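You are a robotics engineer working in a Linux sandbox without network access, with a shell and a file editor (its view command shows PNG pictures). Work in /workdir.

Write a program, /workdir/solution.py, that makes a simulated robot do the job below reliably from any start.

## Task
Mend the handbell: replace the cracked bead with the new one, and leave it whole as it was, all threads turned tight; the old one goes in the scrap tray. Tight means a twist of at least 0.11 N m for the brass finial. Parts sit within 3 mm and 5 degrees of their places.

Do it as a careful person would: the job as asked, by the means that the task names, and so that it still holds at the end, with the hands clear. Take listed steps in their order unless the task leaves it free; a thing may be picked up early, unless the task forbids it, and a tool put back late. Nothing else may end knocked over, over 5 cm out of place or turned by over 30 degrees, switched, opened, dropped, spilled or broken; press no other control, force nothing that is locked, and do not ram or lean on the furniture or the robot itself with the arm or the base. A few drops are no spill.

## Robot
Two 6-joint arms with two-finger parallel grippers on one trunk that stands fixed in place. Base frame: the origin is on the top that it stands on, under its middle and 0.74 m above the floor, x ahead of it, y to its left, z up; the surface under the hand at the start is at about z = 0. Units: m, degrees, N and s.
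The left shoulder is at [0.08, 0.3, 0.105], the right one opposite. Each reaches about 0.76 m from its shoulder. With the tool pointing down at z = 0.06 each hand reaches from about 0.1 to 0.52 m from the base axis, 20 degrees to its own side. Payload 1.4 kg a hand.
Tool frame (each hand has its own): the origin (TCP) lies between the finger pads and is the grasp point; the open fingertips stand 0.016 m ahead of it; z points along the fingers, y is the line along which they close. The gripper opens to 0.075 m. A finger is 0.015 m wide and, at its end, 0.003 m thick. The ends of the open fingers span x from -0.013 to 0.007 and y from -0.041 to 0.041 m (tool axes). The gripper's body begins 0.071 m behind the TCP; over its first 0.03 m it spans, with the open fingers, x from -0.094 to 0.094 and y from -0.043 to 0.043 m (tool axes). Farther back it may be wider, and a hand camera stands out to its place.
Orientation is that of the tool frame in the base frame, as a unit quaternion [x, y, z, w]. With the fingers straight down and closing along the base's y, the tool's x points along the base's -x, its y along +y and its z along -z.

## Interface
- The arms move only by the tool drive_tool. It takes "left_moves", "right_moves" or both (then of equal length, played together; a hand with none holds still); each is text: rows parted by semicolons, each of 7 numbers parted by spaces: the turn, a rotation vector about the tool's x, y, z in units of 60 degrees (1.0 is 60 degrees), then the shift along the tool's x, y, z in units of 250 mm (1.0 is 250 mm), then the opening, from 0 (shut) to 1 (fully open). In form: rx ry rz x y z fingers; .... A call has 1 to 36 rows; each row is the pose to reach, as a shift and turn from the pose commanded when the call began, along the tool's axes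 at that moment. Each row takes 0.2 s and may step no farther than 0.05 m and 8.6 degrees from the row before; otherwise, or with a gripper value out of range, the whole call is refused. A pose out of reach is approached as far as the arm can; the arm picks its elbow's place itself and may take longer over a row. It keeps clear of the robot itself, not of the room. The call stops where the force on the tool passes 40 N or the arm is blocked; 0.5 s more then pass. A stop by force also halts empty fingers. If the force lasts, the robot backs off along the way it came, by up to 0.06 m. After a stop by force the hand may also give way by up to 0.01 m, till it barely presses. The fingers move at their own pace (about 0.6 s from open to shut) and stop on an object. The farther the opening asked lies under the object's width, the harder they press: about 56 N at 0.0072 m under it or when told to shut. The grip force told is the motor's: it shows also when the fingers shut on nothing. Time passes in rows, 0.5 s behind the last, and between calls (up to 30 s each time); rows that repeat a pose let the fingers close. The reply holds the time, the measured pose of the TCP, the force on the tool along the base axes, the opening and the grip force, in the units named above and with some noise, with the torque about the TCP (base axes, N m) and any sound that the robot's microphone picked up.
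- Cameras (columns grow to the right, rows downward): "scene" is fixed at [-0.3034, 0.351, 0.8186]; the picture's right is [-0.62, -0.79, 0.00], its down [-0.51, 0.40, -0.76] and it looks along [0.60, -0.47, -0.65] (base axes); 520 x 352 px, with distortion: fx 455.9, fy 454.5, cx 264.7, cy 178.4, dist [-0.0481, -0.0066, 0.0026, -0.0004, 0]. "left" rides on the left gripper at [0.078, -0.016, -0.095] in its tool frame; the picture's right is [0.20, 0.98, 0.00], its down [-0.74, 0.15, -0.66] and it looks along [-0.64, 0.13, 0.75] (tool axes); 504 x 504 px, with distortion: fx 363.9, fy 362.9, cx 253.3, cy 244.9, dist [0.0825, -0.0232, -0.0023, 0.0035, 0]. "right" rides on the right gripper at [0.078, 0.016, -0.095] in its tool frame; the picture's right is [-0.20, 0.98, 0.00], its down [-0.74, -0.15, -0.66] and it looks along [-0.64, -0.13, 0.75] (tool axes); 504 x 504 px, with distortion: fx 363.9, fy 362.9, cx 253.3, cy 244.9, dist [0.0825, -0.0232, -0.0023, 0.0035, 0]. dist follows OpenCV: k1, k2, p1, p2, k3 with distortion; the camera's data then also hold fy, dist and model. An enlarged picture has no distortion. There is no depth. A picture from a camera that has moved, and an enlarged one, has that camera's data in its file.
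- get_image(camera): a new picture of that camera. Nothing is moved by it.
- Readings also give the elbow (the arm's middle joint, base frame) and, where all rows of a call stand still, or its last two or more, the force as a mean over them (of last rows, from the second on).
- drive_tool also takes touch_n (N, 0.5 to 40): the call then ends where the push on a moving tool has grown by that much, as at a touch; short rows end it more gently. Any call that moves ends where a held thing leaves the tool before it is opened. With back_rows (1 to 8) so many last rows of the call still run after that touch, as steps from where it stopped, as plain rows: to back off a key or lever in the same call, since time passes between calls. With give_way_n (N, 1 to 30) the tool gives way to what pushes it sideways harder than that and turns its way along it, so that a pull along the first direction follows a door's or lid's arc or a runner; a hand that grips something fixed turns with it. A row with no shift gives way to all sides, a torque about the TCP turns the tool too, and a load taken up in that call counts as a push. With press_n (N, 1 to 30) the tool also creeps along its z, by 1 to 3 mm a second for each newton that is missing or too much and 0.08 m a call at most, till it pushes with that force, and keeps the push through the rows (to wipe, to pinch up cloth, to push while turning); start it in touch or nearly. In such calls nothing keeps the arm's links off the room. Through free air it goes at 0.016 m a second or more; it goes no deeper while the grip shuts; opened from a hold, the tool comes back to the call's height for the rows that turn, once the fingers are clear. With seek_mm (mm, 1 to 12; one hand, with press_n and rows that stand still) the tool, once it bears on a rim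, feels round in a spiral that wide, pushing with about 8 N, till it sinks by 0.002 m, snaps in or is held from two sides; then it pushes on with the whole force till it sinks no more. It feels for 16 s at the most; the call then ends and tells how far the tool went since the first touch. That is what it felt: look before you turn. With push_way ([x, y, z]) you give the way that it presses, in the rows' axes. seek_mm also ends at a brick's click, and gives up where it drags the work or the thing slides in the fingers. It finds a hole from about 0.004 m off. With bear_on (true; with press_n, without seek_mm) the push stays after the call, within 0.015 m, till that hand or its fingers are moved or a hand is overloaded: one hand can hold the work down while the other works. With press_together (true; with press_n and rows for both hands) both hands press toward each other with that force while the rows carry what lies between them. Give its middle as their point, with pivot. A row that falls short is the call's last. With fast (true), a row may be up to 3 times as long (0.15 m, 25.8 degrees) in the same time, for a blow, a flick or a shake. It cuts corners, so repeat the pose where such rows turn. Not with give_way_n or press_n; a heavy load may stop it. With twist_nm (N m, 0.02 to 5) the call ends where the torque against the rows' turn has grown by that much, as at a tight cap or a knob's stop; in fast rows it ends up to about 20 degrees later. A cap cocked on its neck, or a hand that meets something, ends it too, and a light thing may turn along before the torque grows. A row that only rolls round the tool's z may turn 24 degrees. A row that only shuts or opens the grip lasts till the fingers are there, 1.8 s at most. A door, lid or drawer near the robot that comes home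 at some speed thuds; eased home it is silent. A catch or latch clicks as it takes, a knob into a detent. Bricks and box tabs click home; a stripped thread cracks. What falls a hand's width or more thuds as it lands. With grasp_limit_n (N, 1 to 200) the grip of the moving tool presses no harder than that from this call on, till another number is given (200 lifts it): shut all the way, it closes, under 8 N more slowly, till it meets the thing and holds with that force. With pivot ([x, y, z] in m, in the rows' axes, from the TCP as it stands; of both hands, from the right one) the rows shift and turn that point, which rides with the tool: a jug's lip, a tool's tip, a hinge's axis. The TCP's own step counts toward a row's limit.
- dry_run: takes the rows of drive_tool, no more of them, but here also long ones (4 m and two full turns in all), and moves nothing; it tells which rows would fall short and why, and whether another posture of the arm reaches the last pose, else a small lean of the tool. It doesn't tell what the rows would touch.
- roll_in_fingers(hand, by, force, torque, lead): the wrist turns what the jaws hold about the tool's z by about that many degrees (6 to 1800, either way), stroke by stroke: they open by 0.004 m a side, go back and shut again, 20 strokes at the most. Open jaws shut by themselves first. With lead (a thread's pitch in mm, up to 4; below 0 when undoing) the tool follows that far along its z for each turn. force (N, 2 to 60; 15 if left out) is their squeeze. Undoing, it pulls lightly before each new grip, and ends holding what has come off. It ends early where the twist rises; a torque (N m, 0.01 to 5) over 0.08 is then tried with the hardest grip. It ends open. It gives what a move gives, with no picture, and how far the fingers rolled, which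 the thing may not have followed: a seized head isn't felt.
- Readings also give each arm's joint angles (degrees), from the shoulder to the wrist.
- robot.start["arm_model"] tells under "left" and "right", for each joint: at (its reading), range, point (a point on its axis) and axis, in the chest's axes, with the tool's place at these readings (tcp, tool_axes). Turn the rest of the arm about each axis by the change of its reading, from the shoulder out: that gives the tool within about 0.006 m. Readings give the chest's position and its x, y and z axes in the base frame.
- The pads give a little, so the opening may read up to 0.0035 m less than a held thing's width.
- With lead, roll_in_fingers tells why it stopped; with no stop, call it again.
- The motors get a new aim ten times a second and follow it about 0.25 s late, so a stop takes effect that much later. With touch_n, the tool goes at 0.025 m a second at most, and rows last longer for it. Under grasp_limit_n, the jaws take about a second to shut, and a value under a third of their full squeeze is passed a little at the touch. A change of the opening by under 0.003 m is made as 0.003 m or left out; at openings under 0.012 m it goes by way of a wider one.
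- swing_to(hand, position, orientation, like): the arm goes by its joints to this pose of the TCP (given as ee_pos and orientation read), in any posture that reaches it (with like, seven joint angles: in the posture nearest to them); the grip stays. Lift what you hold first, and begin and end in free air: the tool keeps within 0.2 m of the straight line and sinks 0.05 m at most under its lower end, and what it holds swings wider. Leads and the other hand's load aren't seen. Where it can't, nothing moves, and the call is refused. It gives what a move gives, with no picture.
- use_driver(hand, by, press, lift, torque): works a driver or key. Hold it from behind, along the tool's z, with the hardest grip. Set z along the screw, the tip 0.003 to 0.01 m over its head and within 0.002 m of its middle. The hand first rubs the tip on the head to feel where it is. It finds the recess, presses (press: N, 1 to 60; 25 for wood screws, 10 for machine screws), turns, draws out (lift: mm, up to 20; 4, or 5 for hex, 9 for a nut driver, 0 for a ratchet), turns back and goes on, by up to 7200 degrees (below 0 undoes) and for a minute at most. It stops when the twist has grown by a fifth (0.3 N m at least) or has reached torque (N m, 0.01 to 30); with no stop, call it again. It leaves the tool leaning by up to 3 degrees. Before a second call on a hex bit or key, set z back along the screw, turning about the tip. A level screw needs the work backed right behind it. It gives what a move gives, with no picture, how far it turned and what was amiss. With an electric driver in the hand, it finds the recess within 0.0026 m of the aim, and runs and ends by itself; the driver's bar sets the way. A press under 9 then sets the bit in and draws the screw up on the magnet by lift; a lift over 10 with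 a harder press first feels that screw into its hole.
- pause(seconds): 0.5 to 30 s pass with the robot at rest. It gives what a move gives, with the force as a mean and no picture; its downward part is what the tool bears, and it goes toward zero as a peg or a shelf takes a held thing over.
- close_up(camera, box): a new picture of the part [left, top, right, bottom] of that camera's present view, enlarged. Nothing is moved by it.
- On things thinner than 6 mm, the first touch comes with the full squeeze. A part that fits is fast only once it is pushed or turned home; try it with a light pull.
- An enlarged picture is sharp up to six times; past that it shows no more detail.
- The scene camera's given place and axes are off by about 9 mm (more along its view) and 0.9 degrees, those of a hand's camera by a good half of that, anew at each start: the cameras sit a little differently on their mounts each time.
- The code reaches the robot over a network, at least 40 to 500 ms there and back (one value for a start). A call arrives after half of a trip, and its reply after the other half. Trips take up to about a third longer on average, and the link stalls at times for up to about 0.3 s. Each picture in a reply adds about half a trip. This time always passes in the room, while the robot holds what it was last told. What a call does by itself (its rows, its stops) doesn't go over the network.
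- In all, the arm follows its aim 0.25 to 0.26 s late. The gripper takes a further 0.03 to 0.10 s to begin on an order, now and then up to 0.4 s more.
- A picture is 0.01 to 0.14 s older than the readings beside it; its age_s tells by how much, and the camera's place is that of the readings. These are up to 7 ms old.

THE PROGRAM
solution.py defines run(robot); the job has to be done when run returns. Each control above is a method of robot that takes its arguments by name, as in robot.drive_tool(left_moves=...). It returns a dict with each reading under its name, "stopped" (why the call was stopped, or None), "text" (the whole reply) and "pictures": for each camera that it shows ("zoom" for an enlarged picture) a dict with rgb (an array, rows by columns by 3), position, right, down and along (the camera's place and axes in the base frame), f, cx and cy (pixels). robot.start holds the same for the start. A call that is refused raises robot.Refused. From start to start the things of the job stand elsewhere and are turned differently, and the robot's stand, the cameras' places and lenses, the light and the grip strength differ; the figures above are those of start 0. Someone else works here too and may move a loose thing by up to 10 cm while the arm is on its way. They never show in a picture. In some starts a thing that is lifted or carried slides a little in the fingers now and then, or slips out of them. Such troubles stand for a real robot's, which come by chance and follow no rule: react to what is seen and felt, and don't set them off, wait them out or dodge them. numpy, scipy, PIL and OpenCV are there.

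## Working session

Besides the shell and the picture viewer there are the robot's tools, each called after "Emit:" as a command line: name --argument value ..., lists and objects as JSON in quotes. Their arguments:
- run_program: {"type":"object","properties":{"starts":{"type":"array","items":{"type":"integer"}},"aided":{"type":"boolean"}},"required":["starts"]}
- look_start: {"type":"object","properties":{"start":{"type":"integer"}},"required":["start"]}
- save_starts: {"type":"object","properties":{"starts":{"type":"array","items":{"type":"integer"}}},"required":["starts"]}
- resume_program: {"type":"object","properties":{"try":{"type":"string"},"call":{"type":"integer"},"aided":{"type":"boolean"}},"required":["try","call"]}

Start 0 reads:
time_s: 0.0
left_ee_pos: [0.4, 0.2966, 0.1303]
left_orientation: [-0.003, 1.0, -0.003, 0.004]
left_ft_force: [0.4, -0.1, 0.8]
left_wrist_torque: [-0.02, 0.01, -0.02]
left_grip_width: 0.0751
left_grasp_force: 0.1
left_joint angles: [0.3, 24.9, 0.0, 72.9, 81.7, 89.6, 0.6]
left_elbow: [0.191, 0.299, 0.3449]
right_ee_pos: [0.3991, -0.2969, 0.1305]
right_orientation: [0.004, 1.0, 0.004, 0.003]
right_ft_force: [-1.3, -0.1, -0.7]
right_wrist_torque: [0.0, 0.01, 0.03]
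right_grip_width: 0.0751
right_grasp_force: 0.0
right_joint angles: [0.2, 24.9, 0.0, 72.8, 82.0, 89.6, 0.7]
right_elbow: [0.191, -0.2988, 0.345]
chest position: [0.0001, -0.0002, 0.105]
chest axes: [[1.0, 0.0, 0.0], [0.0, 1.0, 0.0], [0.0, 0.0, 1.0]]
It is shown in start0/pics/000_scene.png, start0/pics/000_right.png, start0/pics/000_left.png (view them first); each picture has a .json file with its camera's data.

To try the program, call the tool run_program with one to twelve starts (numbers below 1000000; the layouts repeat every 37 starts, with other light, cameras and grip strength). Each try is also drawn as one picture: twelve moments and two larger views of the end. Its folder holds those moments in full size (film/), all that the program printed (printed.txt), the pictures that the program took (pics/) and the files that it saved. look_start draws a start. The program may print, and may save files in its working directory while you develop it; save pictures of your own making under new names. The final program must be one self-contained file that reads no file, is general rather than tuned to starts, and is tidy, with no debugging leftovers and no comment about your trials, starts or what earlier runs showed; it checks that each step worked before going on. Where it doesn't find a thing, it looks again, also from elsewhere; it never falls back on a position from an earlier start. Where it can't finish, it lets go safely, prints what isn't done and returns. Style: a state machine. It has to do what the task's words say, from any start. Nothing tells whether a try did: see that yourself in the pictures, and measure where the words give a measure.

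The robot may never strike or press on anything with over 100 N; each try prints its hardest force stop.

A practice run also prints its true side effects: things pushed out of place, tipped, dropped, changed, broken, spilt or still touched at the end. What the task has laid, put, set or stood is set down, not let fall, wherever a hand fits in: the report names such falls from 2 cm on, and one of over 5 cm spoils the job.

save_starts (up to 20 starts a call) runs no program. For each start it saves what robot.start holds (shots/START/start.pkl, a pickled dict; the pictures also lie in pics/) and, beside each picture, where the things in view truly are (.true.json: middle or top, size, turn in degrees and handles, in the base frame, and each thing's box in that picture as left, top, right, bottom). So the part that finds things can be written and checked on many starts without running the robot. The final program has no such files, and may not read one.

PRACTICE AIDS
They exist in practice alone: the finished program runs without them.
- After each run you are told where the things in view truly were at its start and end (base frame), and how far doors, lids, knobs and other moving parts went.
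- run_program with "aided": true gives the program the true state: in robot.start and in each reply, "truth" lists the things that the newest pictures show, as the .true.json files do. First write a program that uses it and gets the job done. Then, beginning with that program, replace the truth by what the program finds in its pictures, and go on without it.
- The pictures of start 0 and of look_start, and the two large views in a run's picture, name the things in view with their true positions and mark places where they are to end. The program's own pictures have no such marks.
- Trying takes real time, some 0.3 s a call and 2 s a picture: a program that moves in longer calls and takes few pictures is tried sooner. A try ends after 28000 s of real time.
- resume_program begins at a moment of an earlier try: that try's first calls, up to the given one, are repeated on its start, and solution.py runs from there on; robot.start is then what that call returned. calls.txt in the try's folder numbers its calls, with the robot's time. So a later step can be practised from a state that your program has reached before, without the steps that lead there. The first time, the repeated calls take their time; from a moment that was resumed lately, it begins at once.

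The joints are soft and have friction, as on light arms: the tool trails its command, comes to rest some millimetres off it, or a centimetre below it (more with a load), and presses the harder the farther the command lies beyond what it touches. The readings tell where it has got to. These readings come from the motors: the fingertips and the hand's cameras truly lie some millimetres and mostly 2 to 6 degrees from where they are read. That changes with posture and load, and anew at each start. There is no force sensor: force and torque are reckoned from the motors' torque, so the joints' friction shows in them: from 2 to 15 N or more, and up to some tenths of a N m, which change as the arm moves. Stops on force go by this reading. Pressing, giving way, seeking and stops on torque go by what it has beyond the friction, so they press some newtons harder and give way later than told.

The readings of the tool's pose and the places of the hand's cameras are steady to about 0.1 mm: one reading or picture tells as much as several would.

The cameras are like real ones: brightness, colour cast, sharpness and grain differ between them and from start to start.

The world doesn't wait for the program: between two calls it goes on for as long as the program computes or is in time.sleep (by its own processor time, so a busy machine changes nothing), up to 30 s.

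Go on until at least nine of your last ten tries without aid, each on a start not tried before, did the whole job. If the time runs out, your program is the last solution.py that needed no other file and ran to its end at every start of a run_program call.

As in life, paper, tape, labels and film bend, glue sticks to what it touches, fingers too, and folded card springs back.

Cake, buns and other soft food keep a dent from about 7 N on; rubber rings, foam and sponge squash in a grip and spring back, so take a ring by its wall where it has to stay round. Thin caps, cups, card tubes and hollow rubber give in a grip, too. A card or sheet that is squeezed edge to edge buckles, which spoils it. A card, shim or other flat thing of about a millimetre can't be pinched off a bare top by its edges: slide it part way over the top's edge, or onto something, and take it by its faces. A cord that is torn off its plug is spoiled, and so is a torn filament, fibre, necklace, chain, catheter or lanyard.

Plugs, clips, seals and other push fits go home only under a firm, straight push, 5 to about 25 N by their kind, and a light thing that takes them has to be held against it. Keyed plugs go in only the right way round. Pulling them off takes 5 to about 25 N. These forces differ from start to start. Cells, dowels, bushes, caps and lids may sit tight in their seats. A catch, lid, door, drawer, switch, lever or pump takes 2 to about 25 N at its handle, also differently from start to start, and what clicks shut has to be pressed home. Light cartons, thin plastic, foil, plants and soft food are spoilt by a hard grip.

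```bash
cd /workdir; ls -laR . | head -50; cat start0/pics/*.json; nproc; free -g; python -V; pip list 2>/dev/null
```

```text
.:
total 16
drwxr-xr-x  4 agent agent 4096 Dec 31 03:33 .
drwxr-xr-x 22 root  root  4096 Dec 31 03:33 ..
drwxr-xr-x  2 agent agent 4096 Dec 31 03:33 pics
drwxr-xr-x  3 agent agent 4096 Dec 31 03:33 start0

./pics:
total 8
drwxr-xr-x 2 agent agent 4096 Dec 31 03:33 .
drwxr-xr-x 4 agent agent 4096 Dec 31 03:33 ..

./start0:
total 12
drwxr-xr-x 3 agent agent 4096 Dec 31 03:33 .
drwxr-xr-x 4 agent agent 4096 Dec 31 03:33 ..
drwxr-xr-x 2 agent agent 4096 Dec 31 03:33 pics

./start0/pics:
total 844
drwxr-xr-x 2 agent agent   4096 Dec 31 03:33 .
drwxr-xr-x 3 agent agent   4096 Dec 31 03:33 ..
-rw-r--r-- 1 agent agent    277 Jan  1  1970 000_left.json
-rw-r--r-- 1 agent agent 245597 Jan  1  1970 000_left.png
-rw-r--r-- 1 agent agent    276 Jan  1  1970 000_right.json
-rw-r--r-- 1 agent agent 336299 Jan  1  1970 000_right.png
-rw-r--r-- 1 agent agent    275 Jan  1  1970 000_scene.json
-rw-r--r-- 1 agent agent 255321 Jan  1  1970 000_scene.png
{"position": [0.3213, 0.2805, 0.2244], "right": [-0.2063, 0.9785, -0.0088], "down": [0.7323, 0.1604, 0.6619], "along": [0.649, 0.1301, -0.7496], "f": 363.9, "cx": 253.3, "cy": 244.9, "fy": 362.9, "dist": [0.0825, -0.0232, -0.0023, 0.0035, 0], "model": "radial", "age_s": 0.094}{"position": [0.3191, -0.282, 0.2242], "right": [0.214, 0.9768, 0.0075], "down": [0.7337, -0.1658, 0.659], "along": [0.6449, -0.1355, -0.7522], "f": 363.9, "cx": 253.3, "cy": 244.9, "fy": 362.9, "dist": [0.0825, -0.0232, -0.0023, 0.0035, 0], "model": "radial", "age_s": 0.102}{"position": [-0.3034, 0.351, 0.8186], "right": [-0.6152, -0.7883, 0.0], "down": [-0.5124, 0.3999, -0.76], "along": [0.5991, -0.4676, -0.65], "f": 455.9, "cx": 264.7, "cy":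 178.4, "fy": 454.5, "dist": [-0.0481, -0.0066, 0.0026, -0.0004, 0], "model": "radial", "age_s": 0.097}2
               total        used        free      shared  buff/cache   available
Mem:               3           0           3           0           0           3
Swap:              0           0           0
Python 3.13.15
```

View /workdir/start0/pics/000_scene.png

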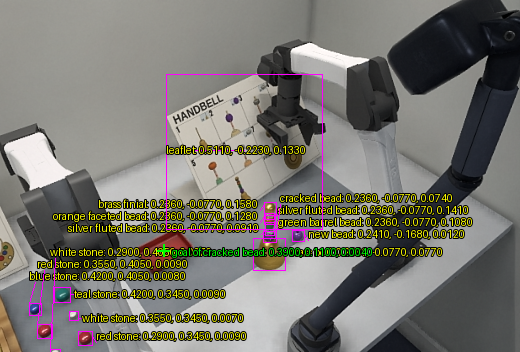

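View /workdir/start0/pics/000_right.png

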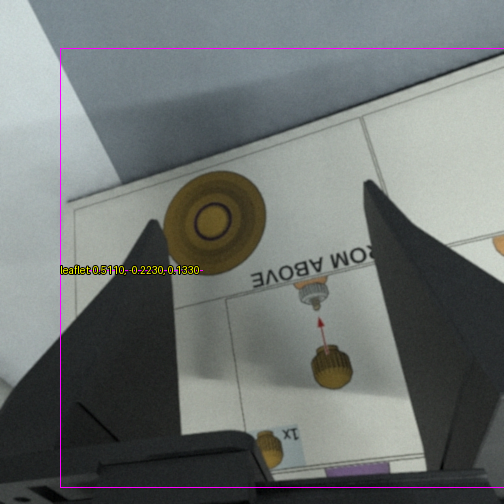

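View /workdir/start0/pics/000_left.png

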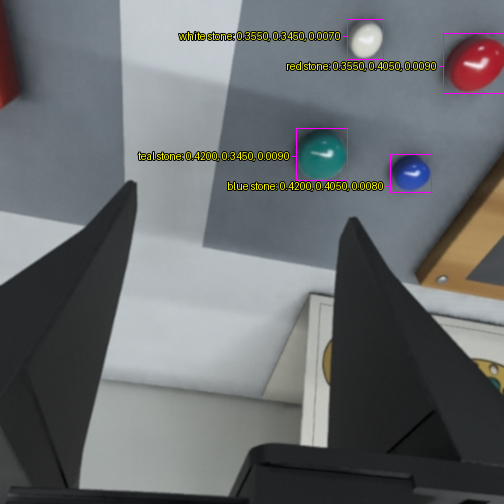

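Emit:
save_starts --starts '[0,1,2,3,4,5,6,7,8,9,10,11,12,13,14,15,16,17,18,19]'

```text
shots/0: start.pkl, pics/000_scene.true.json, pics/000_right.true.json, pics/000_left.true.json
shots/1: start.pkl, pics/000_scene.true.json, pics/000_right.true.json, pics/000_left.true.json
shots/2: start.pkl, pics/000_scene.true.json, pics/000_right.true.json, pics/000_left.true.json
shots/3: start.pkl, pics/000_scene.true.json, pics/000_right.true.json, pics/000_left.true.json
shots/4: start.pkl, pics/000_scene.true.json, pics/000_right.true.json, pics/000_left.true.json
shots/5: start.pkl, pics/000_scene.true.json, pics/000_right.true.json, pics/000_left.true.json
shots/6: start.pkl, pics/000_scene.true.json, pics/000_right.true.json, pics/000_left.true.json
shots/7: start.pkl, pics/000_scene.true.json, pics/000_right.true.json, pics/000_left.true.json
shots/8: start.pkl, pics/000_scene.true.json, pics/000_right.true.json, pics/000_left.true.json
shots/9: start.pkl, pics/000_scene.true.json, pics/000_right.true.json, pics/000_left.true.json
shots/10: start.pkl, pics/000_scene.true.json, pics/000_right.true.json, pics/000_left.true.json
shots/11: start.pkl, pics/000_scene.true.json, pics/000_right.true.json, pics/000_left.true.json
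shots/12: start.pkl, pics/000_scene.true.json, pics/000_right.true.json, pics/000_left.true.json
shots/13: start.pkl, pics/000_scene.true.json, pics/000_right.true.json, pics/000_left.true.json
shots/14: start.pkl, pics/000_scene.true.json, pics/000_right.true.json, pics/000_left.true.json
shots/15: start.pkl, pics/000_scene.true.json, pics/000_right.true.json, pics/000_left.true.json
shots/16: start.pkl, pics/000_scene.true.json, pics/000_right.true.json, pics/000_left.true.json
shots/17: start.pkl, pics/000_scene.true.json, pics/000_right.true.json, pics/000_left.true.json
shots/18: start.pkl, pics/000_scene.true.json, pics/000_right.true.json, pics/000_left.true.json
shots/19: start.pkl, pics/000_scene.true.json, pics/000_right.true.json, pics/000_left.true.json
```

Emit:
look_start --start 1

```text
time_s: 0.0
left_ee_pos: [0.3997, 0.2966, 0.1224]
left_orientation: [-0.004, 1.0, -0.004, 0.004]
left_ft_force: [0.4, 0.3, -0.1]
left_wrist_torque: [-0.03, -0.03, 0.06]
left_grip_width: 0.075
left_grasp_force: 0.1
left_joint angles: [0.3, 24.7, 0.0, 75.0, 79.9, 89.6, 0.7]
left_elbow: [0.1899, 0.2989, 0.345]
right_ee_pos: [0.3993, -0.2967, 0.1307]
right_orientation: [0.005, 1.0, 0.005, 0.003]
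right_ft_force: [0.6, 0.5, 0.0]
right_wrist_torque: [-0.02, 0.01, 0.03]
right_grip_width: 0.075
right_grasp_force: 0.0
right_joint angles: [0.2, 24.9, 0.0, 72.8, 82.0, 89.4, 0.8]
right_elbow: [0.191, -0.3, 0.3449]
chest position: [-0.0001, -0.0001, 0.105]
chest axes: [[1.0, 0.0, 0.0], [0.0, 1.0, 0.0], [0.0, 0.0, 1.0]]
pictures: runs/002_start1/pics/000_scene.png, runs/002_start1/pics/000_right.png, runs/002_start1/pics/000_left.png
```

```bash
cd /workdir; ls -R shots/0 runs; for s in 0 1 2; do cat shots/$s/pics/000_scene.true.json; echo; done
```

```text
runs:
002_start1

runs/002_start1:
pics

runs/002_start1/pics:
000_left.json
000_left.png
000_right.json
000_right.png
000_scene.json
000_scene.png

shots/0:
pics
start.pkl

shots/0/pics:
000_left.json
000_left.png
000_left.true.json
000_right.json
000_right.png
000_right.true.json
000_scene.json
000_scene.png
000_scene.true.json
{"time_s": 0.0, "things": [{"name": "brass bell", "centre": [0.236, -0.077, 0.077], "size": [0.076, 0.076, 0.154], "yaw": -141.0, "tilt": 0, "foot_top_z": [0.0, 0.154], "box": [253, 238, 285, 270]}, {"name": "new bead", "centre": [0.241, -0.168, 0.012], "size": [0.027, 0.027, 0.024], "yaw": -82.0, "tilt": 0, "foot_top_z": [0.0, 0.024], "box": [292, 230, 304, 241]}, {"name": "silver fluted bead", "centre": [0.236, -0.077, 0.091], "size": [0.02, 0.02, 0.01], "yaw": -141.0, "tilt": 0, "foot_top_z": [0.086, 0.096], "box": [265, 229, 274, 235]}, {"name": "green barrel bead", "centre": [0.236, -0.077, 0.108], "size": [0.021, 0.021, 0.025], "yaw": -141.0, "tilt": 0, "foot_top_z": [0.096, 0.121], "box": [265, 222, 274, 231]}, {"name": "orange faceted bead", "centre": [0.236, -0.077, 0.128], "size": [0.025, 0.025, 0.015], "yaw": -141.0, "tilt": 0, "foot_top_z": [0.121, 0.136], "box": [264, 215, 275, 224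]}, {"name": "silver fluted bead", "centre": [0.236, -0.077, 0.141], "size": [0.02, 0.02, 0.01], "yaw": -141.0, "tilt": 0, "foot_top_z": [0.136, 0.146], "box": [265, 213, 274, 219]}, {"name": "brass finial", "centre": [0.236, -0.077, 0.158], "size": [0.024, 0.024, 0.024], "yaw": -141.0, "tilt": 0, "foot_top_z": [0.146, 0.17], "box": [264, 202, 276, 215]}, {"name": "cracked bead", "centre": [0.236, -0.077, 0.074], "size": [0.027, 0.027, 0.024], "yaw": -141.0, "tilt": 0, "foot_top_z": [0.062, 0.086], "box": [263, 231, 276, 242]}, {"name": "scrap", "top": [0.39, 0.11, 0.004], "size": [0.104, 0.074], "yaw": -90.0}, {"name": "teal stone", "centre": [0.42, 0.345, 0.009], "size": [0.03, 0.03, 0.018], "yaw": -90.0, "tilt": 0, "foot_top_z": [0.0, 0.018], "box": [54, 287, 70, 302]}, {"name": "leaflet", "centre": [0.511, -0.223, 0.133], "size": [0.42, 0.193, 0.265], "yaw": -81.0, "tilt": 0, "foot_top_z": [0.0, 0.265], "box": [166, 74, 322, 229]}, {"name": "white stone", "centre": [0.355, 0.345, 0.007], "size": [0.015, 0.015, 0.014], "yaw": -90.0, "tilt": 0, "foot_top_z": [0.0, 0.014], "box": [69, 311, 78, 320]}, {"name": "blue stone", "centre": [0.42, 0.405, 0.008], "size": [0.021, 0.021, 0.016], "yaw": -90.0, "tilt": 0, "foot_top_z": [0.0, 0.016], "box": [29, 303, 41, 315]}, {"name": "red stone", "centre": [0.355, 0.405, 0.009], "size": [0.025, 0.025, 0.017], "yaw": -90.0, "tilt": 0, "foot_top_z": [0.0, 0.017], "box": [37, 324, 52, 338]}, {"name": "red stone", "centre": [0.29, 0.345, 0.009], "size": [0.025, 0.025, 0.017], "yaw": -90.0, "tilt": 0, "foot_top_z": [0.0, 0.017], "box": [78, 331, 92, 345]}, {"name": "white stone", "centre": [0.29, 0.405, 0.007], "size": [0.015, 0.015, 0.014], "yaw": -90.0, "tilt": 0, "foot_top_z": [0.0, 0.014], "box": [50, 349, 60, 360]}]}
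{"time_s": 0.0, "things": [{"name": "brass bell", "centre": [0.26, -0.14, 0.077], "size": [0.076, 0.076, 0.154], "yaw": -117.0, "tilt": 0, "foot_top_z": [0.0, 0.154], "box": [254, 191, 287, 221]}, {"name": "new bead", "centre": [0.211, -0.167, 0.012], "size": [0.027, 0.027, 0.024], "yaw": -90.0, "tilt": 0, "foot_top_z": [0.0, 0.024], "box": [288, 202, 300, 215]}, {"name": "silver fluted bead", "centre": [0.26, -0.14, 0.091], "size": [0.02, 0.02, 0.01], "yaw": -117.0, "tilt": 0, "foot_top_z": [0.086, 0.096], "box": [266, 188, 276, 193]}, {"name": "green barrel bead", "centre": [0.26, -0.14, 0.108], "size": [0.021, 0.021, 0.025], "yaw": -117.0, "tilt": 0, "foot_top_z": [0.096, 0.121], "box": [266, 184, 276, 191]}, {"name": "orange faceted bead", "centre": [0.26, -0.14, 0.128], "size": [0.025, 0.025, 0.015], "yaw": -117.0, "tilt": 0, "foot_top_z": [0.121, 0.136], "box": [265, 178, 277, 187]}, {"name": "brass finial", "centre": [0.26, -0.14, 0.158], "size": [0.024, 0.024, 0.024], "yaw": -117.0, "tilt": 0, "foot_top_z": [0.146, 0.17], "box": [266, 167, 277, 180]}, {"name": "cracked bead", "centre": [0.26, -0.14, 0.074], "size": [0.027, 0.027, 0.024], "yaw": -117.0, "tilt": 0, "foot_top_z": [0.062, 0.086], "box": [264, 188, 277, 199]}, {"name": "scrap", "top": [0.36, 0.048, 0.004], "size": [0.104, 0.074], "yaw": 126.0}, {"name": "teal stone", "centre": [0.37, 0.445, 0.009], "size": [0.03, 0.03, 0.018], "yaw": -90.0, "tilt": 0, "foot_top_z": [0.0, 0.018]}, {"name": "pink bead stock jar", "centre": [0.63, -0.41, 0.054], "size": [0.07, 0.07, 0.108], "yaw": -81.0, "tilt": 0, "foot_top_z": [0.0, 0.108], "box": [217, 31, 240, 67]}, {"name": "scrap tray", "centre": [0.36, 0.048, 0.012], "size": [0.11, 0.08, 0.024], "yaw": 126.0, "tilt": 0, "foot_top_z": [0.0, 0.024], "box": [158, 209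, 202, 261]}, {"name": "leaflet", "centre": [0.548, -0.033, 0.133], "size": [0.42, 0.193, 0.265], "yaw": -90.0, "tilt": 0, "foot_top_z": [0.0, 0.265], "box": [14, 24, 239, 252]}, {"name": "leaflet", "centre": [0.594, 0.69, 0.133], "size": [0.42, 0.193, 0.265], "yaw": -90.0, "tilt": 0, "foot_top_z": [0.0, 0.265]}]}
{"time_s": 0.0, "things": [{"name": "brass bell", "centre": [0.168, -0.027, 0.077], "size": [0.076, 0.076, 0.154], "yaw": 4.0, "tilt": 0, "foot_top_z": [0.0, 0.154], "box": [227, 214, 263, 249]}, {"name": "new bead", "centre": [0.26, -0.129, 0.012], "size": [0.027, 0.027, 0.024], "yaw": -34.0, "tilt": 0, "foot_top_z": [0.0, 0.024], "box": [266, 182, 278, 194]}, {"name": "silver fluted bead", "centre": [0.168, -0.027, 0.091], "size": [0.02, 0.02, 0.01], "yaw": 4.0, "tilt": 0, "foot_top_z": [0.086, 0.096], "box": [239, 204, 249, 210]}, {"name": "green barrel bead", "centre": [0.168, -0.027, 0.108], "size": [0.021, 0.021, 0.025], "yaw": 4.0, "tilt": 0, "foot_top_z": [0.096, 0.121], "box": [239, 197, 249, 207]}, {"name": "orange faceted bead", "centre": [0.168, -0.027, 0.128], "size": [0.025, 0.025, 0.015], "yaw": 4.0, "tilt": 0, "foot_top_z": [0.121, 0.136], "box": [237, 189, 250, 199]}, {"name": "silver fluted bead", "centre": [0.168, -0.027, 0.141], "size": [0.02, 0.02, 0.01], "yaw": 4.0, "tilt": 0, "foot_top_z": [0.136, 0.146], "box": [239, 186, 249, 193]}, {"name": "brass finial", "centre": [0.168, -0.027, 0.158], "size": [0.024, 0.024, 0.024], "yaw": 4.0, "tilt": 0, "foot_top_z": [0.146, 0.17], "box": [237, 173, 250, 189]}, {"name": "cracked bead", "centre": [0.168, -0.027, 0.074], "size": [0.027, 0.027, 0.024], "yaw": 4.0, "tilt": 0, "foot_top_z": [0.062, 0.086], "box": [237, 207, 251, 219]}, {"name": "scrap", "top": [0.127, 0.141, 0.004], "size": [0.104, 0.074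], "yaw": -45.0}, {"name": "leaflet", "centre": [0.447, 0.126, 0.133], "size": [0.42, 0.193, 0.265], "yaw": -54.0, "tilt": 0, "foot_top_z": [0.0, 0.265], "box": [38, 28, 226, 246]}, {"name": "scrap tray", "centre": [0.127, 0.141, 0.012], "size": [0.11, 0.08, 0.024], "yaw": -45.0, "tilt": 0, "foot_top_z": [0.0, 0.024], "box": [136, 243, 202, 306]}, {"name": "pink bead stock jar", "centre": [0.771, -0.092, 0.054], "size": [0.07, 0.07, 0.108], "yaw": -36.0, "tilt": 0, "foot_top_z": [0.0, 0.108], "box": [181, 48, 205, 88]}]}
```

View /workdir/runs/002_start1/pics/000_scene.png

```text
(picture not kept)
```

Emit:
save_starts --starts '[20,21,22,23,24,25,26,27,28,29,30,31,32,33,34,35,36]'

```text
shots/20: start.pkl, pics/000_scene.true.json, pics/000_right.true.json, pics/000_left.true.json
shots/21: start.pkl, pics/000_scene.true.json, pics/000_right.true.json, pics/000_left.true.json
shots/22: start.pkl, pics/000_scene.true.json, pics/000_right.true.json, pics/000_left.true.json
shots/23: start.pkl, pics/000_scene.true.json, pics/000_right.true.json, pics/000_left.true.json
shots/24: start.pkl, pics/000_scene.true.json, pics/000_right.true.json, pics/000_left.true.json
shots/25: start.pkl, pics/000_scene.true.json, pics/000_right.true.json, pics/000_left.true.json
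shots/26: start.pkl, pics/000_scene.true.json, pics/000_right.true.json, pics/000_left.true.json
shots/27: start.pkl, pics/000_scene.true.json, pics/000_right.true.json, pics/000_left.true.json
shots/28: start.pkl, pics/000_scene.true.json, pics/000_right.true.json, pics/000_left.true.json
shots/29: start.pkl, pics/000_scene.true.json, pics/000_right.true.json, pics/000_left.true.json
shots/30: start.pkl, pics/000_scene.true.json, pics/000_right.true.json, pics/000_left.true.json
shots/31: start.pkl, pics/000_scene.true.json, pics/000_right.true.json, pics/000_left.true.json
shots/32: start.pkl, pics/000_scene.true.json, pics/000_right.true.json, pics/000_left.true.json
shots/33: start.pkl, pics/000_scene.true.json, pics/000_right.true.json, pics/000_left.true.json
shots/34: start.pkl, pics/000_scene.true.json, pics/000_right.true.json, pics/000_left.true.json
shots/35: start.pkl, pics/000_scene.true.json, pics/000_right.true.json, pics/000_left.true.json
shots/36: start.pkl, pics/000_scene.true.json, pics/000_right.true.json, pics/000_left.true.json
```

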